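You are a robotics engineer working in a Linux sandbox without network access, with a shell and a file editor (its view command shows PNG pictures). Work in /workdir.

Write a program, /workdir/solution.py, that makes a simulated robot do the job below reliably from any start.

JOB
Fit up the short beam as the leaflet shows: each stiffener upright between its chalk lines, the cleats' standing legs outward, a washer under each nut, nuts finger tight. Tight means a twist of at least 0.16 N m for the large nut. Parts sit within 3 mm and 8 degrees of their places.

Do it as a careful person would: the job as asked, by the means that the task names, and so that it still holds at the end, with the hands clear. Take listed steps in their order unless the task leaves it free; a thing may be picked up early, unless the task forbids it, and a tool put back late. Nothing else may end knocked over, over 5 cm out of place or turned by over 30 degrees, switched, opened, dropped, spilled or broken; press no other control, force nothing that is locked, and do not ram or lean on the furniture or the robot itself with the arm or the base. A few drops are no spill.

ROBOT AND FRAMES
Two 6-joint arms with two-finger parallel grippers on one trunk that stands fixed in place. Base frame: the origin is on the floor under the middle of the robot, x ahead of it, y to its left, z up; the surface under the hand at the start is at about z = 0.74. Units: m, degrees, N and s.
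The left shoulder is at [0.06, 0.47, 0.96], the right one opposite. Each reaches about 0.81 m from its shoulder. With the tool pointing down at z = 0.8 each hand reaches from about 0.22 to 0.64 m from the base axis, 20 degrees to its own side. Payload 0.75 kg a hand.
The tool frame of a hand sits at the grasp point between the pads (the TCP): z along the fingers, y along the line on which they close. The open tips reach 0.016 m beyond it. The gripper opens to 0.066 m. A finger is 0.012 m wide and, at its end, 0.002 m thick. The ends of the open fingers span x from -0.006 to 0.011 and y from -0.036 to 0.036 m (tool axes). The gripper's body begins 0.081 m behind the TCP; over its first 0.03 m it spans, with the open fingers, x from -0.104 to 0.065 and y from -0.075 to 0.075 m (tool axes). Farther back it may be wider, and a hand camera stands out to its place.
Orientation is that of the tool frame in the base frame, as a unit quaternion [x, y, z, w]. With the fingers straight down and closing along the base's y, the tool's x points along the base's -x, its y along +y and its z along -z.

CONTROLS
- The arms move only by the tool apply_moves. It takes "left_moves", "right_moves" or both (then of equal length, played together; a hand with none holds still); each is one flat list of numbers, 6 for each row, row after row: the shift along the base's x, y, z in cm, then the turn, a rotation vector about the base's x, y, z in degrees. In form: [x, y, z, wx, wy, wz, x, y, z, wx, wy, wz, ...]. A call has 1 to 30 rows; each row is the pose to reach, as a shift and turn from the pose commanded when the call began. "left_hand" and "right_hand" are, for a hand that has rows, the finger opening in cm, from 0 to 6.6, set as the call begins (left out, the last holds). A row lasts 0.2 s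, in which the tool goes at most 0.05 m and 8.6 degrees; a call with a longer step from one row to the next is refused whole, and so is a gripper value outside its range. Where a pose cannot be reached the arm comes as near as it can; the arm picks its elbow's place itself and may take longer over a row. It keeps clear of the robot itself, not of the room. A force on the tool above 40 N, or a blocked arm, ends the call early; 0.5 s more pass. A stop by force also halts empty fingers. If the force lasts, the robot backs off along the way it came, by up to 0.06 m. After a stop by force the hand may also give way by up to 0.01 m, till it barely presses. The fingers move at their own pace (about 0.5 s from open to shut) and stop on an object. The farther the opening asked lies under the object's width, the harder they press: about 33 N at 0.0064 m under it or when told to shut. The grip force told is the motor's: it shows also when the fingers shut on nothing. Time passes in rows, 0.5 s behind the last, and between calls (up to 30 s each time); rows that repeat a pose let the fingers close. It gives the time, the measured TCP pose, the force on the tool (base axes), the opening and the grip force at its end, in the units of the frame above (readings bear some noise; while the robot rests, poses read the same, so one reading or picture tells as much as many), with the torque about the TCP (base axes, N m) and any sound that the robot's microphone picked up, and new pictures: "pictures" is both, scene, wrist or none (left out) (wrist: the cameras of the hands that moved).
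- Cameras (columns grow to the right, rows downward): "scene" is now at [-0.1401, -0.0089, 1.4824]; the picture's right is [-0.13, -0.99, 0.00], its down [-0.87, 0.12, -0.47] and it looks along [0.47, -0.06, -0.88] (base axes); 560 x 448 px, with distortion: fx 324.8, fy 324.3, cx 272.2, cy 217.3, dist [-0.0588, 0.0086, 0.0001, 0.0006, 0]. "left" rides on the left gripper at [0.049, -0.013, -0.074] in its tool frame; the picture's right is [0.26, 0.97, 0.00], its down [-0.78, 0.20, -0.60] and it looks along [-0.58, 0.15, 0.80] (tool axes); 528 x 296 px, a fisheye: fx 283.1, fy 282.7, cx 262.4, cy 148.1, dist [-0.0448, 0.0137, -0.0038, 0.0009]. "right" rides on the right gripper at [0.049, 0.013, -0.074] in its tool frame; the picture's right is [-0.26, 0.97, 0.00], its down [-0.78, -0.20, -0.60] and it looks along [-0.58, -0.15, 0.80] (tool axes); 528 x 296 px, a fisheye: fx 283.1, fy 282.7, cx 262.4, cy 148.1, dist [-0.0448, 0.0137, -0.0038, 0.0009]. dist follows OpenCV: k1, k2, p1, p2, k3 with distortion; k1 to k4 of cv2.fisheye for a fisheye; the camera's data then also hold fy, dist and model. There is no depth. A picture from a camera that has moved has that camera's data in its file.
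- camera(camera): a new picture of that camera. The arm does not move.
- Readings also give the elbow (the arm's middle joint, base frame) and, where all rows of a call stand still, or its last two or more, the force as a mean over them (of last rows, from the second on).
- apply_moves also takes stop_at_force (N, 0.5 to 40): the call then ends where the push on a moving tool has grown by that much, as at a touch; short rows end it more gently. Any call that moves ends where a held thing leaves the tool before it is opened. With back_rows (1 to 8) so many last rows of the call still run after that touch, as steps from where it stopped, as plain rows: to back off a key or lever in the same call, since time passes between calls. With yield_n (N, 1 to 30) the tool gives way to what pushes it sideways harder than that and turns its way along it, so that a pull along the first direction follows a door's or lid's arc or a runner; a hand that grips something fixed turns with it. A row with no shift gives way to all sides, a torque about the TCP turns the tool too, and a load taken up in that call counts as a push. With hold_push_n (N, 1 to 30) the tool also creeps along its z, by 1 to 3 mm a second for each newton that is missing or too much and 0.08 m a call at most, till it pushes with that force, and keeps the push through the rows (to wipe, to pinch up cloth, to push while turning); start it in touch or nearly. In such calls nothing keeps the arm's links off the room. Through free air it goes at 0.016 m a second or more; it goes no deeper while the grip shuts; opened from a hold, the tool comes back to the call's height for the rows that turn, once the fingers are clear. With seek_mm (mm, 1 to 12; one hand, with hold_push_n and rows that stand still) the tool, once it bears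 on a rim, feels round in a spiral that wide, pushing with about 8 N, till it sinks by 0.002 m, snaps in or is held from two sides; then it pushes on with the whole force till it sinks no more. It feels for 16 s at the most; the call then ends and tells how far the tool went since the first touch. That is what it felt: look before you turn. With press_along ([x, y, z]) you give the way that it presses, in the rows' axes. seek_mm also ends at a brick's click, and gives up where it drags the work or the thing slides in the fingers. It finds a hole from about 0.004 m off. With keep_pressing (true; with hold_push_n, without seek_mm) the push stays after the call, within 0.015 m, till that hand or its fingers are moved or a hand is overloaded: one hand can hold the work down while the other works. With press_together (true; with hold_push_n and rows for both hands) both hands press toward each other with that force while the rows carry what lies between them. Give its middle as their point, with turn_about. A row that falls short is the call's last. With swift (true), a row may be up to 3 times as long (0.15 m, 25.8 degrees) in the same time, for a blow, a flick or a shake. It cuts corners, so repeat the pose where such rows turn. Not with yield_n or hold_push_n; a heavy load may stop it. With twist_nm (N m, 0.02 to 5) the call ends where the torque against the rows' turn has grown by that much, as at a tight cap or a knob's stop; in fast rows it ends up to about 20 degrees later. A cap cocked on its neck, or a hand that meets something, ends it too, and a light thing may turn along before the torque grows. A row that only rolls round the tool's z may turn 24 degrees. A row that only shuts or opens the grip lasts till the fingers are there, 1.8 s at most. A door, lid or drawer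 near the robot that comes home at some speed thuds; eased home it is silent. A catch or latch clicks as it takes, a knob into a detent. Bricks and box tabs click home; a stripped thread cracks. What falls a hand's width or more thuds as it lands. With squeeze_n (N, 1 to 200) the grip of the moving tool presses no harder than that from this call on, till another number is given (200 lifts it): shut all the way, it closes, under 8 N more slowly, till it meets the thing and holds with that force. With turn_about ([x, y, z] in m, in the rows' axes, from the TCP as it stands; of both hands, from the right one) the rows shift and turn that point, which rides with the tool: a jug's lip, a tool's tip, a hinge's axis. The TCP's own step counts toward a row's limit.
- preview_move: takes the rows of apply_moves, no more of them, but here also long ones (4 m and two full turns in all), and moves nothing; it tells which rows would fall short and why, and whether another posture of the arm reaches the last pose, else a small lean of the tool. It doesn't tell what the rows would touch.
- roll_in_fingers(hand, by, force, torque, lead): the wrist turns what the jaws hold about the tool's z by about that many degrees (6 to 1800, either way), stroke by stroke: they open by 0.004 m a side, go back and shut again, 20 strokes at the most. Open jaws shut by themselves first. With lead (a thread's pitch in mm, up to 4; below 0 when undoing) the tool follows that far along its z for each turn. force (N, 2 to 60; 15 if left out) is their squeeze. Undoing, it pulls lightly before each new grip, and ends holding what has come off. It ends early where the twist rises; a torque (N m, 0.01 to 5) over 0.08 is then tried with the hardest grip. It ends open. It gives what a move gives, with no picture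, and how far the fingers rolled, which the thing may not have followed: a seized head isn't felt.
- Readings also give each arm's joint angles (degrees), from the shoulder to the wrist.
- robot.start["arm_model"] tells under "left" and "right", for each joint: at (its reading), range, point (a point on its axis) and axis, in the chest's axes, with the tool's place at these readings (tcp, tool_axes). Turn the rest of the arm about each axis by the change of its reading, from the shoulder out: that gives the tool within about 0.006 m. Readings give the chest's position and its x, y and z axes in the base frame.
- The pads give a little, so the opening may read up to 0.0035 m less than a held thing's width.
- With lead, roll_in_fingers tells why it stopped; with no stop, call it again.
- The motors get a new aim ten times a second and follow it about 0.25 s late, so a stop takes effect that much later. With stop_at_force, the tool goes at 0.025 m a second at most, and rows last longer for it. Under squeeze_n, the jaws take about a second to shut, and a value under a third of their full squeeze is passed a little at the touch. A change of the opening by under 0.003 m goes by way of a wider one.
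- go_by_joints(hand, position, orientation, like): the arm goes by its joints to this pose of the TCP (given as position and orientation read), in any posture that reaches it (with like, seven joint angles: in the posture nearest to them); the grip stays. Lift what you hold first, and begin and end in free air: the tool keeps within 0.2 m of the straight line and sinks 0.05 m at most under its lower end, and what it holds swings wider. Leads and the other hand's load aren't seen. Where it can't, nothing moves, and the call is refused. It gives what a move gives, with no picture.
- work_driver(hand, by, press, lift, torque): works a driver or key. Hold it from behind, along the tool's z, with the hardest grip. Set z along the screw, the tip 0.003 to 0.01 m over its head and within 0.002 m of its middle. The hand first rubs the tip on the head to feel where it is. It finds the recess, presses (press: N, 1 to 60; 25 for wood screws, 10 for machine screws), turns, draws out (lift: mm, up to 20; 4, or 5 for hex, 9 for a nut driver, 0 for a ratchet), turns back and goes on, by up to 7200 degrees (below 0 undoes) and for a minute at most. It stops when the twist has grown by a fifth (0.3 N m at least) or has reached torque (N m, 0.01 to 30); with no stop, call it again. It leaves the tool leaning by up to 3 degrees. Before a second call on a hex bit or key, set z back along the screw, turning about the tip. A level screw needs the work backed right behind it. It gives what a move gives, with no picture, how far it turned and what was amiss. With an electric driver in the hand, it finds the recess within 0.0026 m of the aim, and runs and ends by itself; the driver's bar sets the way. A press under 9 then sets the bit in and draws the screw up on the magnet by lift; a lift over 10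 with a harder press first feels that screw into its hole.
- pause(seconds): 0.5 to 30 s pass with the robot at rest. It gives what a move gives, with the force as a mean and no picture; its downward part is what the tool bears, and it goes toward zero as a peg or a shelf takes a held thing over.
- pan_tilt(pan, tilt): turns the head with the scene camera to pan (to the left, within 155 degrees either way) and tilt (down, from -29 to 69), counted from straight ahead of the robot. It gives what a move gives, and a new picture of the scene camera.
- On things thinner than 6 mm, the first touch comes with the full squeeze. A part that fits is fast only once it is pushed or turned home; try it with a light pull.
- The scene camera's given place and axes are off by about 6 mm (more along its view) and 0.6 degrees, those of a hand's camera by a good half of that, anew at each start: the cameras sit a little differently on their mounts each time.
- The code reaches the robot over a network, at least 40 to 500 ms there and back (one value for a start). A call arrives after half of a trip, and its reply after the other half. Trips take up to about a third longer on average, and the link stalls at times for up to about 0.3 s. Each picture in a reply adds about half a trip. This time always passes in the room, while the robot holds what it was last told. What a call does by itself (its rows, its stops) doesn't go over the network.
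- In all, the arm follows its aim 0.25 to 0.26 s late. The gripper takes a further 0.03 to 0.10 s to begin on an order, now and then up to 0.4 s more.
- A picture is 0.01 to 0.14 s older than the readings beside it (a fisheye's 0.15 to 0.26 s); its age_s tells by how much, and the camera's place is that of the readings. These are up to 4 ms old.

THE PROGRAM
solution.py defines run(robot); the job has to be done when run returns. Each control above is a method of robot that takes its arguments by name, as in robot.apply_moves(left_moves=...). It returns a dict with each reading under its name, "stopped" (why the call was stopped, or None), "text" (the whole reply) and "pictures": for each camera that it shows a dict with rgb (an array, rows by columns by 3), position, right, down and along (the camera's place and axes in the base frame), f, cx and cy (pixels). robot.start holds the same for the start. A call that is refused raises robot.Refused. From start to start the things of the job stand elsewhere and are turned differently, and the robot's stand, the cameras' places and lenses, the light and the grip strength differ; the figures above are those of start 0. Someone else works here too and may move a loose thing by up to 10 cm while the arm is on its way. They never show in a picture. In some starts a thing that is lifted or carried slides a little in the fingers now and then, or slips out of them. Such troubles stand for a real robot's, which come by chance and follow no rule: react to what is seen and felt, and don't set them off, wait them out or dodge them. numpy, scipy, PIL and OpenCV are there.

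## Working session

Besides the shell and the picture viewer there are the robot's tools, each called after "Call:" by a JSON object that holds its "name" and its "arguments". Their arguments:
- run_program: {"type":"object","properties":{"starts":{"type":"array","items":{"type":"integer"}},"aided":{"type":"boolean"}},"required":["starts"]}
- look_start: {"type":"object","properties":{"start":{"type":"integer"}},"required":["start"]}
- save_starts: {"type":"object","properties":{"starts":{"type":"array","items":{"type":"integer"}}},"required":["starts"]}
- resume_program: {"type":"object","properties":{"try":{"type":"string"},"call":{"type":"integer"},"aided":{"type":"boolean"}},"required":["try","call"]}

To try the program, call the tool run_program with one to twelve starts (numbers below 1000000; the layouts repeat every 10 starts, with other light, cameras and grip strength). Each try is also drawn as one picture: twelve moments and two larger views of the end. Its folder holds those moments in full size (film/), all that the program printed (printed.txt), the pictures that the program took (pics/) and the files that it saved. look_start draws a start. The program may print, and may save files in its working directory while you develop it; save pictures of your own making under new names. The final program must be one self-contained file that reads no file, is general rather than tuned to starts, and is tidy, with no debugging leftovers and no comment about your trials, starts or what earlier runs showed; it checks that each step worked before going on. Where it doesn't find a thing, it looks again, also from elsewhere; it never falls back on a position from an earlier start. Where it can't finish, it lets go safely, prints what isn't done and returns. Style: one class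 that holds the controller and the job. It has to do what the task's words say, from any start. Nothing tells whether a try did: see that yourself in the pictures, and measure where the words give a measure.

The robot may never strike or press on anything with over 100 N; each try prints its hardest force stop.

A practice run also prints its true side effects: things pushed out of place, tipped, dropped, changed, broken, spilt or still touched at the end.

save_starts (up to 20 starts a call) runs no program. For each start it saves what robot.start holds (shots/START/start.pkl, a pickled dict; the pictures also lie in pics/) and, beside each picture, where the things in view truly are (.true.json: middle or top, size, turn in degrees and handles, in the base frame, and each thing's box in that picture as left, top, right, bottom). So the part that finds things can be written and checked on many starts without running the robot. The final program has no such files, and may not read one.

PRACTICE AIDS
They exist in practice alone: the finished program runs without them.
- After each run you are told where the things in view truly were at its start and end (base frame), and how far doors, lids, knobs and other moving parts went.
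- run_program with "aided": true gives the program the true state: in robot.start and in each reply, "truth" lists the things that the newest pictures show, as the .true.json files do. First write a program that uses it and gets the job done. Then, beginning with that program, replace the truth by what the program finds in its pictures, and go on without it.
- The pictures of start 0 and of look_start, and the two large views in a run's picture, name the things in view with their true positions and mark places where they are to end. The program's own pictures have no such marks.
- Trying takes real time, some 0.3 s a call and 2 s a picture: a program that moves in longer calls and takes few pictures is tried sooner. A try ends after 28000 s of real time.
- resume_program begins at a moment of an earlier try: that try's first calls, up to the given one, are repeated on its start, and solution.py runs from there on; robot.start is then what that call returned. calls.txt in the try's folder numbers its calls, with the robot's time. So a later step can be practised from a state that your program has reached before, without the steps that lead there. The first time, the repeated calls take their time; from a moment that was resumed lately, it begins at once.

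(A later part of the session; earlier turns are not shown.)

```bash
cd /workdir && wc -l src/*.py && cat src/a_base.py src/b_shapes.py
```

```text
   232 src/a_base.py
   312 src/b_shapes.py
   321 src/c_vision.py
   290 src/d_control.py
   222 src/e_find.py
   188 src/f_plan.py
   251 src/g_handle.py
   149 src/h_nuts.py
   123 src/i_job.py
  2088 total
"""Fits up the short beam: stiffeners, cleats, washers and nuts, in the leaflet's order."""

from functools import lru_cache
from itertools import product
from types import SimpleNamespace

import cv2
import numpy as np
from scipy.optimize import linear_sum_assignment
from scipy.spatial import ConvexHull
from scipy.spatial.transform import Rotation

SIDE = {"left": 1, "right": -1}
UP = np.array([0.0, 0.0, 1.0])
DEG = np.pi / 180


# ---------------------------------------------------------------- poses (4 x 4 matrices)

def rot_x(a):
    c, s = np.cos(a), np.sin(a)
    return np.array([[1, 0, 0], [0, c, -s], [0, s, c]])


def rot_y(a):
    c, s = np.cos(a), np.sin(a)
    return np.array([[c, 0, s], [0, 1, 0], [-s, 0, c]])


def rot_z(a):
    c, s = np.cos(a), np.sin(a)
    return np.array([[c, -s, 0], [s, c, 0], [0, 0, 1]])


def frame(point=(0, 0, 0), axes=np.eye(3)):
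    pose = np.eye(4)
    pose[:3, :3], pose[:3, 3] = axes, point
    return pose


def level(point, yaw=0.0):
    return frame(point, rot_z(yaw))


def pointing(point, heading=0.0, tilt=0.0, roll=0.0):
    """A tool pose with the fingers down, their tips swung toward the heading by the tilt."""
    return frame(point, rot_z(heading) @ rot_x(roll) @ rot_y(np.pi - tilt))


def inverse(pose):
    return frame(-pose[:3, :3].T @ pose[:3, 3], pose[:3, :3].T)


def carry(pose, points):
    return np.asarray(points, float) @ pose[:3, :3].T + pose[:3, 3]


def shifted(pose, shift):
    return frame(pose[:3, 3] + shift, pose[:3, :3])


def turn_of(axes):
    return Rotation.from_matrix(axes).as_rotvec()


def twist(step):
    return frame(step[:3], Rotation.from_rotvec(step[3:]).as_matrix())


def untwist(pose):
    return np.r_[pose[:3, 3], turn_of(pose[:3, :3])]


def gap(start, end):
    """Shift and turn from one pose to another, in the axes in which both are given."""
    return np.r_[end[:3, 3] - start[:3, 3], turn_of(end[:3, :3] @ start[:3, :3].T)]


def moved(pose, step):
    return frame(pose[:3, 3] + step[:3], Rotation.from_rotvec(step[3:]).as_matrix() @ pose[:3, :3])


def between(start, end, stride, turn=6 * DEG):
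    """Poses on the straight way from start (left out) to end."""
    step = gap(start, end)
    count = int(max(np.linalg.norm(step[:3]) / stride, np.linalg.norm(step[3:]) / turn)) + 1
    return [moved(start, step * (i + 1) / count) for i in range(count)]


def adjoint(pose):
    axes = pose[:3, :3]
    return np.block([[axes, np.cross(pose[:3, 3], axes.T).T], [np.zeros((3, 3)), axes]])


def yaw_of(pose):
    return np.arctan2(pose[1, 0], pose[0, 0])


def heading_of(tool):
    return np.arctan2(-tool[0, 1], tool[1, 1])


def lean_of(pose):
    return np.arccos(np.clip(pose[2, 2], -1, 1))


def wrap(angle, period=2 * np.pi):
    return (angle + period / 2) % period - period / 2


def apart(a, b):
    """Level distance between two poses."""
    return np.linalg.norm(a[:2, 3] - b[:2, 3])


# ---------------------------------------------------------------- the arms

SHOULDER = {hand: np.array([0.06, 0.47 * side, 0.96]) for hand, side in SIDE.items()}
UPPER_ARM, FOREARM, WRIST_TO_TCP, REACH = np.array([0.05955, 0.0, 0.3]), 0.3, 0.1997, 0.602
TOOL_AXES = np.array([[0.0, 0, 1], [0, 1, 0], [-1, 0, 0]])
MOUNT = {"left": twist(np.array([0.04887, -0.01327, -0.0738, -0.54311, -0.4185, 1.26417])),
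         "right": twist(np.array([0.04887, 0.01327, -0.0738, -0.44648, -0.58197, 1.7599]))}


def chain(hand, q):
    """The tool's pose at these joint angles, with a point on each joint's axis and the axes."""
    waist = rot_z(q[0])
    upper = waist @ rot_y(q[1])
    fore = upper @ rot_y(q[2])
    pitch = fore @ rot_x(q[3]) @ rot_y(q[4])
    spin = pitch @ rot_x(q[5])
    shoulder = SHOULDER[hand]
    elbow = shoulder + upper @ UPPER_ARM
    wrist = elbow + fore[:, 0] * FOREARM
    tool = frame(wrist + spin[:, 0] * WRIST_TO_TCP, spin @ TOOL_AXES)
    points = np.array([shoulder, shoulder, elbow, wrist, wrist, wrist])
    axes = np.array([UP, waist[:, 1], waist[:, 1], fore[:, 0], pitch[:, 1], spin[:, 0]])
    return tool, points, axes


def forward(hand, q):
    return chain(hand, q)[0]


def jacobian(hand, q, about=None):
    tool, points, axes = chain(hand, q)
    return np.r_[np.cross(axes, (tool[:3, 3] if about is None else about) - points).T, axes.T]


def stretch(hand, tool):
    """Distance from the shoulder to the wrist."""
    return np.linalg.norm(tool[:3, 3] - tool[:3, 2] * WRIST_TO_TCP - SHOULDER[hand])


def solve_joints(hand, tool):
    """Joint angles for a tool pose, elbow up; beyond reach, those of the stretched arm."""
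    wrist = tool[:3, 3] - tool[:3, 2] * WRIST_TO_TCP - SHOULDER[hand]
    upper = np.linalg.norm(UPPER_ARM)
    span = min(np.linalg.norm(wrist), upper + FOREARM - 0.002)
    waist, rise = np.arctan2(wrist[1], wrist[0]), np.arctan2(wrist[2], np.hypot(*wrist[:2]))
    at_shoulder = np.arccos(np.clip((upper ** 2 + span ** 2 - FOREARM ** 2) / (2 * upper * span), -1, 1))
    at_wrist = np.arccos(np.clip((FOREARM ** 2 + span ** 2 - upper ** 2) / (2 * FOREARM * span), -1, 1))
    shoulder = np.arctan2(UPPER_ARM[2], UPPER_ARM[0]) - rise - at_shoulder
    rest = (rot_z(waist) @ rot_y(at_wrist - rise)).T @ tool[:3, :3] @ TOOL_AXES.T
    return np.array([waist, shoulder, at_wrist - rise - shoulder, np.arctan2(rest[1, 0], -rest[2, 0]),
                     np.arccos(np.clip(rest[0, 0], -1, 1)), np.arctan2(rest[0, 1], rest[0, 2])])


def read_pose(reply, hand):
    return frame(reply[hand + "_position"], Rotation.from_quat(reply[hand + "_orientation"]).as_matrix())


def read_joints(reply, hand):
    """The motors' angles, sharpened with the finer reading of the tool's position."""
    angles, side = np.radians(reply[hand + "_joint angles"]), SIDE[hand]
    q = np.array([-side * angles[0], angles[1], angles[3] - np.pi / 2, -side * angles[4], angles[5],
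                  -side * angles[6]])
    trust = np.r_[[1 / 0.00007] * 3, [1 / 0.0012] * 3]
    rows = jacobian(hand, q) * trust[:, None]
    miss = gap(forward(hand, q), read_pose(reply, hand)) * trust
    return q + np.linalg.solve(rows.T @ rows + np.eye(6) / 0.001 ** 2, rows.T @ miss)


def weights(hand, q, load):
    """The torques on the joints from the arm's own weight and from its load."""
    tool, points, axes = chain(hand, q)
    shoulder, elbow, wrist = points[1:4]
    masses = [(1, (shoulder + elbow) / 2, 0.8), (2, 0.55 * elbow + 0.45 * wrist, 0.35),
              (3, 0.1 * elbow + 0.9 * wrist, 0.4), (5, tool[:3, 3] - 0.125 * tool[:3, 2], 0.6)]
    own = sum(np.where(np.arange(6) <= last, (axes * np.cross(at - points, -9.81 * mass * UP)).sum(1), 0)
              for last, at, mass in masses)
    return own, (axes * np.cross(tool[:3, 3] - points, -9.81 * load * UP)).sum(1)


def shoulder_torque(hand, q, load):
    return sum(weights(hand, q, load))[1]


def rest_band(hand, q, load):
    """How far each joint rests from its aim after turning forward (row 0) or backward (row 1)."""
    own, held = weights(hand, q, load)
    sag = np.array([0, 0.23, 0.13, 0, 0, 0]) * own + np.array([0, 0.23, 0.25, 0.5, 0.5, 0]) * held
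    friction = np.array([0.18, 0.65, 0.3, 0.2, 0.22, 0.24]) + np.array([0, 0.088, 0.07, 0, 0, 0]) * np.abs(own + held)
    return np.array([sag - friction, sag + friction]) * DEG


def with_shoulder_at(hand, q, angle, point):
    """Joint angles that keep a point of the tool frame in place with the shoulder at another angle; the tool leans."""
    goal, free, trust = forward(hand, q) @ frame(point), np.arange(6) != 1, np.repeat([1, 0.01], 3)
    q = np.where(free, q, angle)
    for _ in range(6):
        now = forward(hand, q) @ frame(point)
        rows = jacobian(hand, q, now[:3, 3])[:, free] * trust[:, None]
        q[free] += np.clip(np.linalg.lstsq(rows, gap(now, goal) * trust, rcond=None)[0], -0.3, 0.3)
    return q


def to_polar(hand, tool):
    """A tool pose as the wrist's radius and bearing from the shoulder, height, heading from the bearing, tilt, roll."""
    x, y, _ = tool[:3, 3] - tool[:3, 2] * WRIST_TO_TCP - SHOULDER[hand]
    bearing, axes = np.arctan2(y, x), tool[:3, :3]
    return np.array([np.hypot(x, y), bearing, tool[2, 3], wrap(heading_of(tool) - bearing),
                     np.arctan2(-axes[2, 0], -axes[2, 2]), np.arcsin(axes[2, 1])])


def from_polar(hand, polar, reach=0.598):
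    """The pose for these polar values, drawn in toward the shoulder where it is out of reach."""
    radius, bearing, height, heading, tilt, roll = polar
    tool = pointing((0, 0, height), bearing + heading, tilt, roll)
    wrist = tool[:3, 3] - tool[:3, 2] * WRIST_TO_TCP - SHOULDER[hand]
    radius = min(radius, np.sqrt(reach ** 2 - wrist[2] ** 2))
    return shifted(tool, (radius * rot_z(bearing)[:, 0] - wrist) * (1, 1, 0))


# ---------------------------------------------------------------- shapes of the things
# An edge is a table of samples: place (3), step to the next sample (3), is-a-bright-line, weight.
# A solid is a convex body with its planes and corners. A post is a cylinder, whose outline depends on the view.

def line(a, b, step=0.003, bright=False, weight=1.0):
    a, b = np.array(a, float), np.array(b, float)
    count = max(2, round(np.linalg.norm(b - a) / step))
    places = a + np.outer((np.arange(count) + 0.5) / count, b - a)
    return np.c_[places, np.tile(np.r_[(b - a) / count, bright, weight], (count, 1))]


def path(corners, closed=False, **style):
    corners = list(corners) + [corners[0]] * closed
    return np.vstack([line(a, b, **style) for a, b in zip(corners, corners[1:])])


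def ring(centre, radius, count=24, axes=(0, 1), weight=1.0):
    angle = (np.arange(count) + 0.5) * 2 * np.pi / count
    u, v = np.eye(3)[list(axes)]
    out = np.outer(np.cos(angle), u) + np.outer(np.sin(angle), v)
    ahead = np.outer(-np.sin(angle), u) + np.outer(np.cos(angle), v)
    return np.c_[np.array(centre) + radius * out, ahead * radius * 2 * np.pi / count, np.tile([0, weight], (count, 1))]


def solid(planes, corners):
    return SimpleNamespace(planes=planes, corners=corners, low=corners.min(0), high=corners.max(0))


def hull(corners):
    body = ConvexHull(np.array(corners, float))
    distinct = np.unique(np.round(body.equations, 6), axis=0, return_index=True)[1]
    return solid(body.equations[distinct], body.points[body.vertices])


def box(low, high):
    return hull(list(product(*zip(low, high))))


def drum(x, y, radius, low, high):
    return hull([(x + radius * np.cos(a), y + radius * np.sin(a), z)
                 for a in np.arange(16) * np.pi / 8 for z in (low, high)])


def rectangle(half_x, half_y, z):
    return [(-half_x, -half_y, z), (half_x, -half_y, z), (half_x, half_y, z), (-half_x, half_y, z)]


def wire(body, step):
    """Points along the edges of a solid."""
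    faces = ConvexHull(body.corners).simplices
    pairs = {tuple(sorted((face[i], face[i - 1]))) for face in faces for i in range(3)}
    return np.vstack([body.corners] + [line(*body.corners[list(pair)], step)[:, :3] for pair in sorted(pairs)])


def shape(edges=(), solids=(), posts=(), step=None):
    """With a step, the shape also gets points to test against the solids of others."""
    return SimpleNamespace(edges=np.vstack([np.zeros((0, 8)), *edges]), solids=list(solids), posts=list(posts),
                           points=np.vstack([wire(body, step) for body in solids]) if step else None)


def placed(thing, pose):
    return [solid(body.planes @ inverse(pose), carry(pose, body.corners)) for body in thing.solids]


def depth_in(body, points):
    """How deep points lie in a solid; below zero outside."""
    return -(points @ body.planes[:, :3].T + body.planes[:, 3]).max(1)


def joined(thing, other, pose):
    """One shape of a thing and another that stands at this pose in its frame."""
    edges = np.c_[carry(pose, other.edges[:, :3]), other.edges[:, 3:6] @ pose[:3, :3].T, other.edges[:, 6:]]
    return shape([thing.edges, edges], thing.solids + placed(other, pose), thing.posts, step=0.007)


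def clearance(thing, pose, solids, enough=0.012):
    points, back, least = carry(pose, thing.points), inverse(pose), enough
    low, high = points.min(0) - enough, points.max(0) + enough
    for body in solids:
        if (body.low < high).all() and (body.high > low).all():
            corners = carry(back, body.corners)
            near = points[((points > body.low - enough) & (points < body.high + enough)).all(1)]
            least = min(least, -depth_in(body, near).max(initial=-enough),
                        *(-depth_in(own, corners).max() for own in thing.solids))
    return least


# The beam's frame lies under its middle, on the bearers, with y along it.
BENCH_Z, BEARER, FLANGE_TOP, WEB_TOP, STUD_TOP = 0.74, 0.012, 0.082, 0.0435, 0.0684
HALF_LENGTH, HALF_OUTER, HALF_INNER = 0.2, 0.08, 0.0726
STUD_X, STUD_Y, CHALK_Y = 0.028, 0.15, 0.045


def beam_shape():
    end, outer, inner, fillet = HALF_LENGTH, HALF_OUTER, HALF_INNER, 0.0053
    edges, posts = [], []
    solids = [box((-inner, -end, FLANGE_TOP - WEB_TOP), (inner, end, WEB_TOP))]
    for a in (-1, 1):
        solids += [box((a * inner, -end, 0), (a * outer, end, FLANGE_TOP)),
                   box((-0.1, a * 0.08, -BEARER), (0.1, a * 0.12, 0))]
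        for x, z, weight in ((outer, FLANGE_TOP, 1), (inner, FLANGE_TOP, 1), (outer, 0, 0.5),
                             (inner, WEB_TOP + fillet, 0.5)):
            edges.append(line((a * x, -end, z), (a * x, end, z), 0.004, weight=weight))
        edges.append(line((-0.066, a * end, WEB_TOP), (0.066, a * end, WEB_TOP)))
        for b in (-1, 1):
            chalk, x, y = a * CHALK_Y + b * 0.0075, a * STUD_X, b * STUD_Y
            edges += [line((a * outer, b * end, 0), (a * outer, b * end, FLANGE_TOP)),
                      line((a * inner, b * end, WEB_TOP + fillet), (a * inner, b * end, FLANGE_TOP)),
                      line((-0.06, chalk, WEB_TOP), (0.06, chalk, WEB_TOP), bright=True),
                      line((a * inner, chalk, FLANGE_TOP), (a * outer, chalk, FLANGE_TOP), bright=True),
                      path([(a * 0.083, b * 0.08, 0), (a * 0.1, b * 0.08, 0), (a * 0.1, b * 0.12, 0),
                            (a * 0.083, b * 0.12, 0)], weight=0.4),
                      ring((x, y, STUD_TOP), 0.00592, weight=2)]
            solids.append(drum(x, y, 0.008, WEB_TOP, STUD_TOP - 0.001))
            posts.append((np.array([x, y, WEB_TOP]), np.array([x, y, STUD_TOP - 0.002]), 0.008))
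    return shape(edges, solids, posts)


# The frame of any other thing lies in the middle of its underside.
PLATE_HALF, PLATE_THICK, PLATE_TALL = 0.072, 0.008, 0.038
CLEAT_BACK, CLEAT_HALF, CLEAT_TALL, CLEAT_THICK, CLEAT_HOLE_X = 0.0375, 0.055, 0.05, 0.006, -0.0125
WASHER_RADIUS, WASHER_THICK = 0.015, 0.004
NUT_FLATS, NUT_TALL, PITCH = 0.024, 0.013, 0.002
SLOT_Z, PEG_Z, PEGS_X = 0.003, 0.016, (np.arange(4) - 1.5) * 0.054


def plate_shape(snipe=0.008):
    a, b, top = PLATE_HALF, PLATE_THICK / 2, PLATE_TALL
    profile = [(-a, top), (-a, snipe), (snipe - a, 0), (a - snipe, 0), (a, snipe), (a, top)]
    edges = [path([(x, y, z) for x, z in profile], closed=True) for y in (-b, b)]
    edges += [line((x, -b, top), (x, b, top), 0.0015, weight=2) for x in (-a, a)]
    return shape(edges, [hull([(x, y, z) for x, z in profile for y in (-b, b)])], step=0.005)


def cleat_shape(bore=0.0089, hole_z=0.0314):
    """The standing leg is at the +x end."""
    back, half, tall, thick = CLEAT_BACK, CLEAT_HALF, CLEAT_TALL, CLEAT_THICK
    profile = [(-back, 0), (-back, thick), (back - thick, thick), (back - thick, tall), (back, tall), (back, 0)]
    edges = [path([(x, y, z) for x, z in profile], closed=True) for y in (-half, half)]
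    edges += [line((x, -half, z), (x, half, z), weight=0.6 if z == 0 else 1) for x, z in profile]
    for y in (-STUD_X, STUD_X):
        edges.append(ring((CLEAT_HOLE_X, y, thick), bore, weight=2))
        edges += [ring((x, y, hole_z), bore, axes=(1, 2), weight=0.6) for x in (back - thick, back)]
    legs = [box((-back, -half, 0), (back, half, thick)), box((back - thick, -half, 0), (back, half, tall))]
    return shape(edges, legs, step=0.005)


def washer_shape(bore=0.0086):
    top = WASHER_THICK
    return shape([ring((0, 0, top), WASHER_RADIUS, 40), ring((0, 0, top), bore, 28),
                  ring((0, 0, 0), WASHER_RADIUS, 40, weight=0.7)], [drum(0, 0, WASHER_RADIUS, 0, top)], step=0.02)


def nut_shape(bore=0.008):
    """A flat faces along x."""
    corners = [(NUT_FLATS / np.sqrt(3) * np.cos(a), NUT_FLATS / np.sqrt(3) * np.sin(a))
               for a in (np.arange(6) + 0.5) * np.pi / 3]
    edges = [path([(x, y, z) for x, y in corners], closed=True, step=0.002) for z in (0, NUT_TALL)]
    edges += [line((x, y, 0), (x, y, NUT_TALL), 0.002) for x, y in corners]
    edges += [ring((0, 0, z), bore, weight=0.6) for z in (0, NUT_TALL)]
    return shape(edges, [hull([(x, y, z) for x, y in corners for z in (0, NUT_TALL)])], step=0.007)


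def lugs(start, end, half):
    return [path([(a * start, -half, 0.0013), (a * end, -half, 0.0013), (a * end, half, 0.0013),
                  (a * start, half, 0.0013)]) for a in (-1, 1)]


def holder_shape(long=0.0807, half=0.0152, top=0.012):
    edges = [path(rectangle(long, half, top), closed=True), *lugs(long, 0.0947, half)]
    edges += [line((-long, y, 0), (long, y, 0), weight=0.5) for y in (-half, half)]
    return shape(edges, [box((-long, -half, 0), (long, half, top)), box((-0.095, -half, 0), (0.095, half, 0.002))])


def rack_shape(long=0.1, half=0.0165, top=0.004):
    edges = [path(rectangle(long, half, top), closed=True), *lugs(long, 0.1145, half)]
    edges += [ring((x, 0, PEG_Z + WASHER_THICK), 0.008, 12) for x in PEGS_X]
    posts = [drum(x, 0, 0.0115, top, PEG_Z) for x in PEGS_X]
    return shape(edges, [box((-0.115, -half, 0), (0.115, half, top))] + posts)


def leaflet_shape(half=0.2125, foot=-0.0893, head=0.06, top=0.266):
    """The sheet leans back toward +x."""
    sheet = [(foot, -half, 0), (head, -half, top), (head, half, top), (foot, half, 0)]
    return shape([path(sheet, closed=True, step=0.006)], [hull(sheet + [(0.1, -0.1, 0), (0.1, 0.1, 0)])])


SHAPES = {"beam": beam_shape(), "holder": holder_shape(), "rack": rack_shape(), "leaflet": leaflet_shape(),
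          "stiffener": plate_shape(), "cleat": cleat_shape(), "washer": washer_shape(), "nut": nut_shape()}
SHAPES["full holder"] = joined(SHAPES["holder"], SHAPES["stiffener"], level((0, 0, SLOT_Z)))
FALLEN = {"nut": "tipped nut", "stiffener": "flat stiffener"}
LYING = {"nut": frame((-NUT_TALL / 2, 0, NUT_FLATS / 2), rot_y(np.pi / 2)),
         "stiffener": frame((0, -PLATE_TALL / 2, PLATE_THICK / 2), rot_x(-np.pi / 2))}
SHAPES.update({FALLEN[kind]: joined(shape(), SHAPES[kind], pose) for kind, pose in LYING.items()})
PERIOD = {"beam": 180, "full holder": 180, "rack": 180, "leaflet": 360, "stiffener": 180, "cleat": 360, "washer": 10,
          "nut": 60, "tipped nut": 180, "flat stiffener": 360}
TONE = {"nut": (0, 0.62), "tipped nut": (0, 0.62), "full holder": (1.2, np.inf), "rack": (1.2, np.inf)}
FLOORS = np.array([-BEARER, WEB_TOP, WEB_TOP + CLEAT_THICK])
CHANNEL = shape(solids=[box((-0.085, -0.21, WEB_TOP), (0.085, 0.21, 0.3))])
PLATFORM = box((-0.3, -0.7, 0.7), (0.184, 0.7, 0.862))


def part_kind(width, opening, mass, tips, lead, seats=(), release=0.0, entry=0.0, probe=0.0, hover=0.05):
    """The fingertips reach down to tips, and lead ahead of the middle when tilted. Seats are in the beam's frame.
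    Coming down, the part first meets the beam at entry over its seat, and is surely in after a further probe."""
    return SimpleNamespace(**locals())


STUDS = [(a * STUD_X, b * STUD_Y) for b in (1, -1) for a in (1, -1)]
WASHER_Z, NUT_Z = WEB_TOP + CLEAT_THICK, WEB_TOP + CLEAT_THICK + WASHER_THICK
STEPS = "stiffener", "cleat", "washer", "nut"
KINDS = {
    "stiffener": part_kind(width=PLATE_THICK, opening=0.026, mass=0.34, tips=0.014, lead=0.01, release=0.02,
                           seats=[level((0, a * CHALK_Y, WEB_TOP)) for a in (1, -1)],
                           entry=FLANGE_TOP - WEB_TOP, probe=0.013, hover=0.05),
    "cleat": part_kind(width=CLEAT_THICK, opening=0.026, mass=0.6, tips=0.02, lead=0.012, release=0.02,
                       seats=[level((0, a * (STUD_Y - CLEAT_HOLE_X), WEB_TOP), a * np.pi / 2) for a in (1, -1)],
                       entry=STUD_TOP - WEB_TOP, probe=0.01, hover=0.048),
    "washer": part_kind(width=2 * WASHER_RADIUS, opening=0.04, mass=0.0, tips=-0.004, lead=0.008, release=0.034,
                        seats=[level((x, y, WASHER_Z)) for x, y in STUDS],
                        entry=STUD_TOP - WASHER_Z, probe=0.009, hover=0.035),
    "nut": part_kind(width=NUT_FLATS, opening=0.036, mass=0.0, tips=0.0035, lead=0.007, release=0.032,
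                     seats=[level((x, y, NUT_Z)) for x, y in STUDS], entry=STUD_TOP - NUT_Z, probe=0.003, hover=0.032),
    "tipped nut": part_kind(width=NUT_FLATS, opening=0.04, mass=0.0, tips=0.004, lead=0.003),
    "flat stiffener": part_kind(width=PLATE_TALL, opening=0.052, mass=0.34, tips=0.0005, lead=0.0)}


def grip_pose(kind, tilt, tips, along=0.0, turn=0):
    """The tool's pose in the frame of a part that it holds."""
    lean, heading = np.sin(tilt * DEG), (turn + 90 * (kind in ("cleat", "nut"))) * DEG
    height = tips + max(0.011 * lean, -0.006 * lean)
    middle = np.array([CLEAT_BACK - CLEAT_THICK / 2 if kind == "cleat" else 0, 0, height])
    middle += along * rot_z(heading - wrap(turn * DEG, np.pi) * (kind == "cleat"))[:, 0]
    tool = pointing(middle, heading, tilt * DEG)
    return shifted(tool, rot_z(heading)[:, 0] * KINDS[kind].lead * lean - TIP * tool[:3, 2])


def grips_for(kind, on_floor=False, dragging=False):
    """The grips worth trying on a kind of part. One that only drags it may be off centre and askew."""
    facts, tilts = KINDS[kind], (0, 10, -10, 20, -20, 25, 30, 33, 36, 40, 43, 46, 50)
    offsets, turns = {"stiffener": ((0, -0.01, -0.02), (0,)), "cleat": ((0, -0.008), (0, 180)),
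                      "flat stiffener": ((-0.012,), (0, 180))}.get(kind, ((0,), (0,)))
    shallow = kind == "washer" and on_floor or kind == "flat stiffener"
    if kind == "washer" and on_floor:
        offsets = (0.003,)
    elif dragging:
        tilts = (0, -15, 15, 25, 35, 45)
        offsets, turns = {"stiffener": ((0, -0.03, 0.03), (0,)), "nut": ((0, -0.003), (0,)),
                          "cleat": ((0, -0.025, 0.025, -0.042, 0.042), (0, 180, 25, -25, 155, 205))}[kind]
    grips = []
    for hand, tilt, along, turn in product(SIDE, tilts, offsets, turns):
        tips = 0.0005 if shallow else facts.tips + 0.006 * (kind == "stiffener" and tilt > 42)
        cost = (tilt / 40) ** 2 * (1 + 2 * shallow) + abs(along) * (15 if dragging else 60) + (turn % 180 > 0)
        grips.append(SimpleNamespace(hand=hand, cost=cost, tilt=tilt, pose=grip_pose(kind, tilt, tips, along, turn),
                                     opening=facts.opening + 0.012 * (turn % 180 > 0)))
    return grips


def on_nut(way, point, turn):
    """The tool's pose on a nut at a point. Beyond the way's plain turns it rolls about its own z instead."""
    grip, plain = way.grip.pose, np.clip(turn, *way.turns)
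    middle = frame(carry(inverse(grip), NUT_TALL / 2 * UP))
    return level(point, plain) @ grip @ middle @ level((0, 0, 0), (turn - plain) / grip[2, 2]) @ inverse(middle)


def screwed(pose, turn):
    """A nut's pose after a clockwise turn on its stud."""
    return level(pose[:3, 3] - PITCH * turn / (2 * np.pi) * UP, yaw_of(pose) - turn)


# The hand in the tool frame; a finger's y counts outward from the jaw's face.
TIP = 0.016


def on_finger(points, side, opening):
    return np.array([(x, side * (opening / 2 + y), z) for x, y, z in points])


@lru_cache(maxsize=64)
def finger_shape(opening):
    """The fingers as the hand's camera sees them."""
    far_edge = [(-0.0009, 0.0001, 0.014), (-0.0103, 0.0027, -0.012), (-0.0204, 0.0055, -0.04)]
    back_edge = [(0.01, 0.003, 0.014), (0.0125, 0.0087, 0.001), (0.0151, 0.0144, -0.012), (0.0184, 0.021, -0.028)]
    tip_edge = [(0.0104, 0, 0.0162), (-0.0001, -0.0001, 0.016)]
    window_edge = [(0.0037, 0.00185, -0.0026), (0.0115, 0.0061, -0.0435)]
    blade = tip_edge + far_edge + back_edge + [(0.0104, 0.002, TIP), (0, 0.002, TIP), (-0.0103, 0.0144, -0.012),
                                               (0.021, 0.0257, -0.04), (0.0204, 0.0055, -0.038),
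                                               (-0.0204, 0.0257, -0.04)]
    heel = [(x, y, z) for x, z in ((0.021, -0.039), (0.031, -0.048), (0.033, -0.056), (0.028, -0.068),
                                   (-0.029, -0.068), (-0.0204, -0.039)) for y in (0.0055, 0.031)]
    edges, bodies = [], []
    for side in (-1, 1):
        edges += [path(on_finger(tip_edge, side, opening), step=0.0013, weight=2)]
        edges += [path(on_finger(points, side, opening), step=0.002) for points in (far_edge, back_edge, window_edge)]
        bodies += [wire(hull(on_finger(points, side, opening)), 0.005) for points in (blade, heel)]
    return shape(edges), bodies


@lru_cache(maxsize=64)
def hand_shape(hand, opening):
    """The room that the hand takes: fingers, rail, camera, housing and wrist."""
    outline = ((-0.006, TIP, 0, 0.002), (0.011, TIP, 0, 0.002), (-0.022, -0.04, 0.004, 0.026),
               (0.032, -0.049, 0.005, 0.028), (-0.025, -0.08, 0.005, 0.03), (0.028, -0.08, 0.005, 0.03))
    finger = [(x, y, z) for x, z, *sides in outline for y in sides]
    camera = [(x, MOUNT[hand][1, 3] * 1.15 + y, z) for y in (-0.01, 0.01)
              for x, z in ((0.02, -0.085), (0.053, -0.071), (0.066, -0.082), (0.06, -0.097), (0.02, -0.105))]
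    solids = [hull(on_finger(finger, side, opening)) for side in (-1, 1)]
    solids += [hull(camera), box((-0.024, -0.075, -0.11), (0.024, 0.075, -0.078)),
               box((-0.104, -0.035, -0.135), (-0.02, 0.035, -0.095)), box((-0.035, -0.035, -0.23), (0.035, 0.035, -0.1))]
    return shape(solids=solids, step=0.007)
```

```bash
cd /workdir && cat src/i_job.py src/g_handle.py
```

```text
    # ------------------------------------------------------------ the job

    def open_seats(self, kind):
        taken = [part.seat for part in self.all_of(kind)]
        return [index for index in range(len(KINDS[kind].seats)) if index not in taken]

    def undone(self, kind):
        """How many seats of a kind still lack their part, or their nut's last turn."""
        return len(KINDS[kind].seats) - sum(part.seat is not None and (kind != "nut" or part.tight)
                                            for part in self.all_of(kind))

    def next_leg(self, kind):
        """Pairs loose parts with open seats by nearness, and gives the first pair that has a plan."""
        parts, indices = self.loose(kind), self.open_seats(kind)
        seats = [self.beam @ KINDS[kind].seats[index] for index in indices]
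        distances = np.array([[apart(part.pose, seat) ** 2 for seat in seats] for part in parts])
        pairs = sorted(zip(*linear_sum_assignment(distances)), key=lambda pair: (not parts[pair[0]].seen_close, pair[1]))
        pairs += [pair for pair in product(range(len(parts)), range(len(seats))) if pair not in pairs]
        for i, j in pairs:
            if leg := self.plan(parts[i], seats[j]):
                return parts[i], indices[j], leg
        return None

    def advance(self, kind):
        """Takes one part one leg further."""
        if kind == "nut" and (started := [nut for nut in self.all_of(kind) if nut.seat is not None and not nut.tight]):
            return self.run_down(started[0])
        if not self.loose(kind) or self.missing(kind) and not self.searched:
            self.scout(kind)
            if not self.missing(kind):
                return None
        if not self.loose(kind):
            raise RuntimeError(f"a {kind} was not found")
        if fallen := [part for part in self.loose(kind) if part.kind != kind]:
            return self.stand_up(fallen[0])
        if not (choice := self.next_leg(kind)):
            for part in self.loose(kind):
                self.confirm(part, kind)
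            raise RuntimeError(f"no way was found to move a {kind}")
        part, index, leg = choice
        grip, seat = leg.take.grip, KINDS[kind].seats[index]
        put = inverse(self.beam) @ leg.put
        if not self.reach_for(part, leg.take):
            return None
        self.grasp(part, grip)
        if leg.manner == "drag":
            return self.drag(grip.hand, self.beam @ put)
        if leg.manner == "relay":
            return self.set_down(grip.hand, self.beam @ put, grip)
        self.insert(grip.hand, seat, self.beam @ put, grip)
        if kind == "nut":
            return self.start_nut(grip.hand, index, grip)
        if not self.is_seated(self.let_go(grip.hand, KINDS[kind].release), part, seat):
            raise RuntimeError(f"the {kind} is not on its seat")
        part.seat = index
        if kind == "washer":
            part.pose = self.beam @ seat

    def recover(self):
        """Leaves the hands empty and open after a fault."""
        for hand, arm in self.arms.items():
            if arm.part and not self.gripping(hand, arm.part.kind):
                self.lose(arm.part, (self.tool(hand) @ arm.hold)[:3, 3])
                arm.part = None
            if arm.part:
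                self.put_aside(hand)
            elif arm.opening < 0.01:
                self.relax(hand, min(self.reply[hand + "_grip_width"] + 0.012, 0.066))

    def inspect(self):
        """Looks once more at the stiffeners, which nothing holds in their places."""
        for part in self.all_of("stiffener"):
            pic = self.peer_at(self.seat_of(part)[:3, 3] + 0.02 * UP, 0.11)
            if pic and not self.is_seated(pic, part, KINDS["stiffener"].seats[part.seat]):
                part.seat = None
                raise RuntimeError("a stiffener has left its place")
        self.inspected = True

    def prepare(self):
        for hand in SIDE:
            self.jump(hand, PARKED[hand])
        self.find_workplace()
        self.survey()
        for hand in SIDE:
            if not self.learn_arm(hand):
                raise RuntimeError(f"the {hand} camera did not find the beam")
            self.park(hand)

    def fit_up(self):
        """Works through the leaflet's steps; gives up after several faults or many moves without headway."""
        fewest, patience = np.inf, 0
        while not self.inspected:
            if (left := sum(map(self.undone, STEPS))) < fewest:
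                fewest, patience = left, 24
            if (patience := patience - 1) < 0:
                return
            try:
                self.recover()
                kind = next(filter(self.undone, STEPS), None)
                self.advance(kind) if kind else self.inspect()
            except self.faults as fault:
                print("Trouble:", fault)
                patience -= 3

    def withdraw(self):
        self.recover()
        for hand in SIDE:
            self.park(hand)

    def do_job(self):
        for steps in ((self.prepare, self.fit_up), (self.withdraw,)):
            try:
                for step in steps:
                    step()
            except self.faults as fault:
                print("Stopped:", fault)
        left = [f"{count} x {kind}" for kind in STEPS if (count := self.undone(kind))]
        print("Not done: " + ", ".join(left) if left else "The beam is fitted up.")


def run(robot):
    BeamFitter(robot).do_job()

    # ------------------------------------------------------------ handling

    def use(self, hand):
        """Makes room for a hand by parking the other."""
        self.park("left" if hand == "right" else "right")

    def view_of(self, hand, tool, back):
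        """A free pose drawn back along the fingers, from which the camera sees the place between them."""
        view, solids = tool @ frame((0, 0, -back)), self.solids()
        while self.room(hand, round(self.arms[hand].opening, 3), view, solids) < 0.005:
            view = shifted(view, 0.005 * UP)
        return from_polar(hand, to_polar(hand, view), REACH)

    def reach_for(self, part, way):
        """Closes in on a part, looking as it goes. Returns False if the part lies otherwise than planned for."""
        hand, grip, planned = way.grip.hand, inverse(part.pose) @ way.tool, inverse(self.beam) @ part.pose
        self.use(hand)
        for step, back in enumerate((0.075, 0.035, 0.035)[part.seen_close:]):
            before = inverse(self.beam) @ part.pose
            go = self.move if step else self.travel
            go(hand, self.view_of(hand, part.pose @ grip, back), opening=way.grip.opening, look=True)
            pic = self.look(hand)
            if not self.sight_part(pic, part, 0.012 if part.seen_close else 0.02):
                self.forget(part)
                self.notice(pic, part.kind.split()[-1])
                return False
            change = untwist(inverse(planned) @ inverse(self.beam) @ part.pose)
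            if np.linalg.norm(change[:2]) > 0.008 or abs(change[5]) > 6 * DEG:
                return False
            tool = part.pose @ grip
            if self.strain(hand, tool) > 1.1 or self.room(hand, way.grip.opening, tool, self.solids()) < 0.001:
                return False
            if back < 0.05 and apart(before, inverse(self.beam) @ part.pose) < 0.004:
                break
        self.move(hand, tool @ frame((0, 0, -0.012)), 0.015)
        self.move(hand, tool, 0.004)
        self.settle(hand, tool, 0.001, 2)
        if np.linalg.norm(gap(self.tool(hand), tool)[:3]) > 0.003:
            part.seen_close = False
            raise RuntimeError(f"the hand did not get to the {part.kind}")
        return True

    def gripping(self, hand, kind):
        width = self.reply[hand + "_grip_width"]
        return KINDS[kind].width - 0.004 < width < KINDS[kind].width * 1.25 + 0.001

    def grasp(self, part, grip):
        hand, arm = grip.hand, self.arms[grip.hand]
        self.send(hand, [arm.aim], 0.0)
        if not self.gripping(hand, part.kind):
            self.forget(part)
            raise RuntimeError(f"the fingers missed the {part.kind}")
        turn = wrap(yaw_of(inverse(part.pose) @ self.tool(hand) @ inverse(grip.pose)), PERIOD[part.kind] * DEG)
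        lying = part.pose @ level((0, 0, 0), yaw_of(inverse(part.pose) @ self.tool(hand) @ inverse(grip.pose)) - turn)
        off = untwist(inverse(self.tool(hand)) @ lying @ grip.pose) * (1, 0, 1, 0, 1, 0)
        arm.part, arm.hold, part.holder = part, twist(off) @ inverse(grip.pose), None

    def let_go(self, hand, opening):
        """Opens without a jerk, notes where the part was left, and draws back for a look at it."""
        arm = self.arms[hand]
        part, pose = arm.part, self.tool(hand) @ arm.hold
        self.relax(hand, opening)
        part.pose, arm.part = level(pose[:3, 3], yaw_of(pose)), None
        self.move(hand, self.view_of(hand, self.tool(hand), 0.04), 0.012, look=True)
        return self.look(hand)

    def tool_for(self, hand, pose, planned):
        """The tool's pose that brings the held part to a pose, as near upright as room and reach allow."""
        arm = self.arms[hand]
        error = gap(planned @ arm.hold, pose)[3:]
        if arm.part.kind in ("washer", "nut"):
            error = np.cross((planned @ arm.hold)[:3, 2], UP)
        options = []
        for share in (1, 0.5, 0):
            tool = moved(planned, np.r_[0, 0, 0, error * share])
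            tool = shifted(tool, pose[:3, 3] - (tool @ arm.hold)[:3, 3])
            if np.linalg.norm(error) * (1 - share) < 4 * DEG:
                room = self.room(hand, KINDS[arm.part.kind].release, tool, self.solids())
                cost = max(self.strain(hand, tool, 0.02) - 1, 0) * 3 + max(0.002 - room, 0) * 500 + (1 - share) / 10
                options.append(SimpleNamespace(tool=tool, cost=cost))
        if cheapest(options).cost > 2:
            raise RuntimeError(f"the {arm.part.kind} has slid too far in the fingers")
        return cheapest(options).tool

    def work_loose(self, hand, way):
        """Pulls steadily, mostly with a jaw's face, at a nut that may stick under the beam. Returns whether it came."""
        start = self.tool(hand)
        along = abs(way @ start[:3, 1])
        pull = way / max(along / 0.018, np.sqrt(max(way @ way - along ** 2, 0)) / 0.006, 1)
        for _ in range(12):
            goal = shifted(start, (self.tool(hand) - start)[:3, 3] * (1, 1, 0) + pull)
            if self.move(hand, goal, 0.006, free=False):
                break
            if apart(self.tool(hand), goal) < 0.45 * np.linalg.norm(pull):
                return True
            self.reply = self.robot.pause(seconds=8)
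            if apart(self.tool(hand), start) > 0.012:
                return True
        return False

    def drag(self, hand, goal):
        """Slides the held part over the bench, which bears its weight."""
        part, start = self.arms[hand].part, self.tool(hand)
        way = (goal - start)[:3, 3] * (1, 1, 0)
        if part.kind != "nut" or self.work_loose(hand, way):
            self.move(hand, shifted(start, way - 0.001 * UP), 0.008, free=False)
        part.seen_close = False
        if not self.gripping(hand, part.kind):
            raise RuntimeError(f"the {part.kind} slipped out")
        self.let_go(hand, KINDS[part.kind].opening + 0.006)

    def set_down(self, hand, put, grip):
        """Puts the held part on the bench."""
        arm, pose = self.arms[hand], put @ inverse(grip.pose)
        part, arm.load = arm.part, KINDS[arm.part.kind].mass
        self.travel(hand, shifted(put, 0.025 * UP), look=True)
        self.look(hand)
        tool = self.tool_for(hand, pose, put)
        self.move(hand, shifted(tool, 0.006 * UP), 0.01)
        self.move(hand, shifted(tool, -0.002 * UP), 0.003, free=False)
        pic = self.let_go(hand, KINDS[part.kind].opening)
        part.pose = level((*part.pose[:2, 3], pose[2, 3]), yaw_of(part.pose))
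        if not self.sight_part(pic, part):
            part.seen_close = False

    def put_aside(self, hand):
        """Puts the held part on a free place of the bench nearby."""
        arm = self.arms[hand]
        grip = SimpleNamespace(hand=hand, pose=inverse(arm.hold), opening=KINDS[arm.part.kind].opening)
        kind, solids, here, q = arm.part.kind, self.solids(), self.tool(hand), self.joints(hand)
        ways = []
        for spot in sorted(self.free_spots(arm.part), key=lambda spot: apart(spot, here)):
            if way := self.way_at(kind, spot, grip, solids, 0.025):
                raising = max(q[1] - self.motor_angles(hand, way.tool)[1], 0) * self.overloaded(hand, q)
                ways.append(SimpleNamespace(tool=way.tool, cost=way.cost + 5 * apart(spot, here) + 20 * raising))
            if len(ways) > 60:
                break
        if not ways:
            raise RuntimeError(f"there is no room to put the {kind} down")
        self.set_down(hand, cheapest(ways).tool, grip)

    def stand_up(self, part):
        """Puts a part that has tipped over back on the bench, upright. A nut is swung up till it falls flat."""
        takes = self.ways_to_take(part, grips_for(part.kind, True), 0.04, KINDS[part.kind].mass)
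        if not takes:
            self.forget(part)
            raise RuntimeError(f"no hand can get at a {part.kind}")
        grip = takes[0].grip
        if self.reach_for(part, takes[0]):
            self.grasp(part, grip)
            if part.kind == "flat stiffener":
                return self.put_aside(self.hand_over(grip.hand))
            self.move(grip.hand, self.aloft(grip.hand, self.tool(grip.hand)))
            tilt = grip.tilt + 55 if grip.tilt < 0 else max(grip.tilt - 55, -42)
            part.kind, self.arms[grip.hand].hold = "nut", inverse(grip_pose("nut", tilt, 0.003))
            self.put_aside(grip.hand)

    def hand_over(self, giver):
        """Passes a flat stiffener to the other hand, which takes it across its thickness. Gives that hand."""
        raise RuntimeError("todo")

    def askew(self, hand, tool):
        """The turn about its middle that gives a held stiffener room between the flanges, and the hand most ease."""
        middle, solids = frame((tool @ self.arms[hand].hold)[:3, 3]), self.solids()
        ways = []
        for turn in np.array([18, -18, 14, -14, 10, -10]) * DEG:
            turned = middle @ level((0, 0, 0), turn) @ inverse(middle) @ tool
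            strain = self.strain(hand, turned, KINDS["stiffener"].hover)
            if strain < 1 and self.room(hand, PLATE_THICK, turned, solids) > 0.002:
                ways.append(SimpleNamespace(turn=turn, cost=strain - 10 * abs(turn)))
        return cheapest(ways).turn if ways else 0.0

    def insert(self, hand, seat, put, grip):
        """Carries the held part over its seat and lowers it till it is home; it feels round if it stands on top.
        A stiffener goes down askew and is squared on the web."""
        arm, kind = self.arms[hand], self.arms[hand].part.kind
        facts, put, arm.load = KINDS[kind], inverse(self.beam) @ put, KINDS[kind].mass
        last = (put @ inverse(grip.pose))[2, 3] - seat[2, 3]
        inside, nudge, turn = max(facts.entry - facts.probe, last), np.zeros(3), 0.0

        def at(height):
            goal = self.beam @ put @ inverse(grip.pose) @ level((0, 0, 0), turn)
            return shifted(self.tool_for(hand, goal, goal @ grip.pose), nudge + (height - last) * UP)

        def off_seat():
            if not self.gripping(hand, kind):
                raise RuntimeError(f"the {kind} slipped out")
            return (self.tool(hand) @ arm.hold - at(0) @ arm.hold)[:3, 3]

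        def lower(height, stride):
            self.move(hand, at(height), stride, free=False)
            return off_seat()

        def is_in(off):
            return off[2] - inside + (np.linalg.norm(off[:2]) + 0.001) * (kind == "nut") < 0.004

        def enter():
            self.travel(hand, at(facts.hover + 0.008), look=True)
            self.look(hand)
            for x, y in ((0, 0), (0, 0), (1, 0), (-1, 0), (0, 1), (0, -1), (2, 0), (-2, 0)):
                nudge[:2] = 0.0022 * np.array([x + y, 0] if kind == "stiffener" else [x, y]) * (1 + (turn != 0))
                self.move(hand, at(facts.entry + 0.006), 0.012, look=True)
                self.look(hand)
                self.settle(hand, at(facts.entry + 0.004))
                if is_in(lower(inside - 0.004 * (kind == "nut"), 0.003)):
                    return
                if kind == "cleat":
                    circle = [shifted(at(inside), 0.003 * rot_z(a)[:, 0]) for a in np.arange(13) * np.pi / 6]
                    self.follow(hand, circle + [at(inside)], free=False)
                    if is_in(off_seat()):
                        return
                self.move(hand, shifted(self.tool(hand), 0.008 * UP), 0.008, free=False)
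            raise RuntimeError(f"the {kind} would not go in")

        if kind == "stiffener" and not (self.sits_in(arm.part, self.beam @ seat) and off_seat()[2] < 0.002):
            turn = self.askew(hand, at(0))
        if not self.sits_in(arm.part, self.beam @ seat):
            enter()
        for _ in range(5 if last < inside - 0.001 else 0):
            lower(last + 0.004, 0.005)
            if turn:
                lower(-0.003, 0.002)
                turn, nudge[:] = 0.0, 0
                self.follow(hand, between(self.tool(hand), at(0.001), 0.002, 2 * DEG), free=False)
                nudge[0] = off_seat()[0]
            off = lower(last - 0.001, 0.002)
            if off[2] > last + 0.002:
                off = lower(last - 0.003, 0.002)
            if kind != "stiffener" or abs(off[1]) < 0.0012 and off[2] < 0.004:
                break
            if off[2] > 0.004:
                turn = self.askew(hand, at(0))

    def is_seated(self, pic, part, seat):
        """Measures a part against its seat; a stiffener at its top, whose edges show best."""
        kind, goal = part.kind, self.beam @ seat
        turn = yaw_of(part.pose) - yaw_of(goal)
        goal = goal @ level((0, 0, 0), turn - wrap(turn, PERIOD[kind] * DEG))
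        spread = {"stiffener": spread_of((0.0005, 0.002, 0.001), (0.15, 0.5, 1.5)),
                  "cleat": spread_of((0.001, 0.001, 0.002), (1, 1, 1.5)),
                  "washer": spread_of((0.0006, 0.0006, 0.003), (1, 1, 1.5))}[kind]
        fit = search(pic, SHAPES[kind], goal, spread, self.solids(part))
        if not fit or fit.share < 0.6:
            return False
        top = frame(PLATE_TALL * (kind == "stiffener") * UP)
        part.pose = level((fit.pose @ top - top)[:3, 3], yaw_of(fit.pose))
        error = untwist(inverse(goal @ top) @ fit.pose @ top)
        if kind == "washer":
            return error[2] < 0.012
        return np.linalg.norm(error[:3]) < 0.0021 and np.linalg.norm(error[3:]) < 4 * DEG
```

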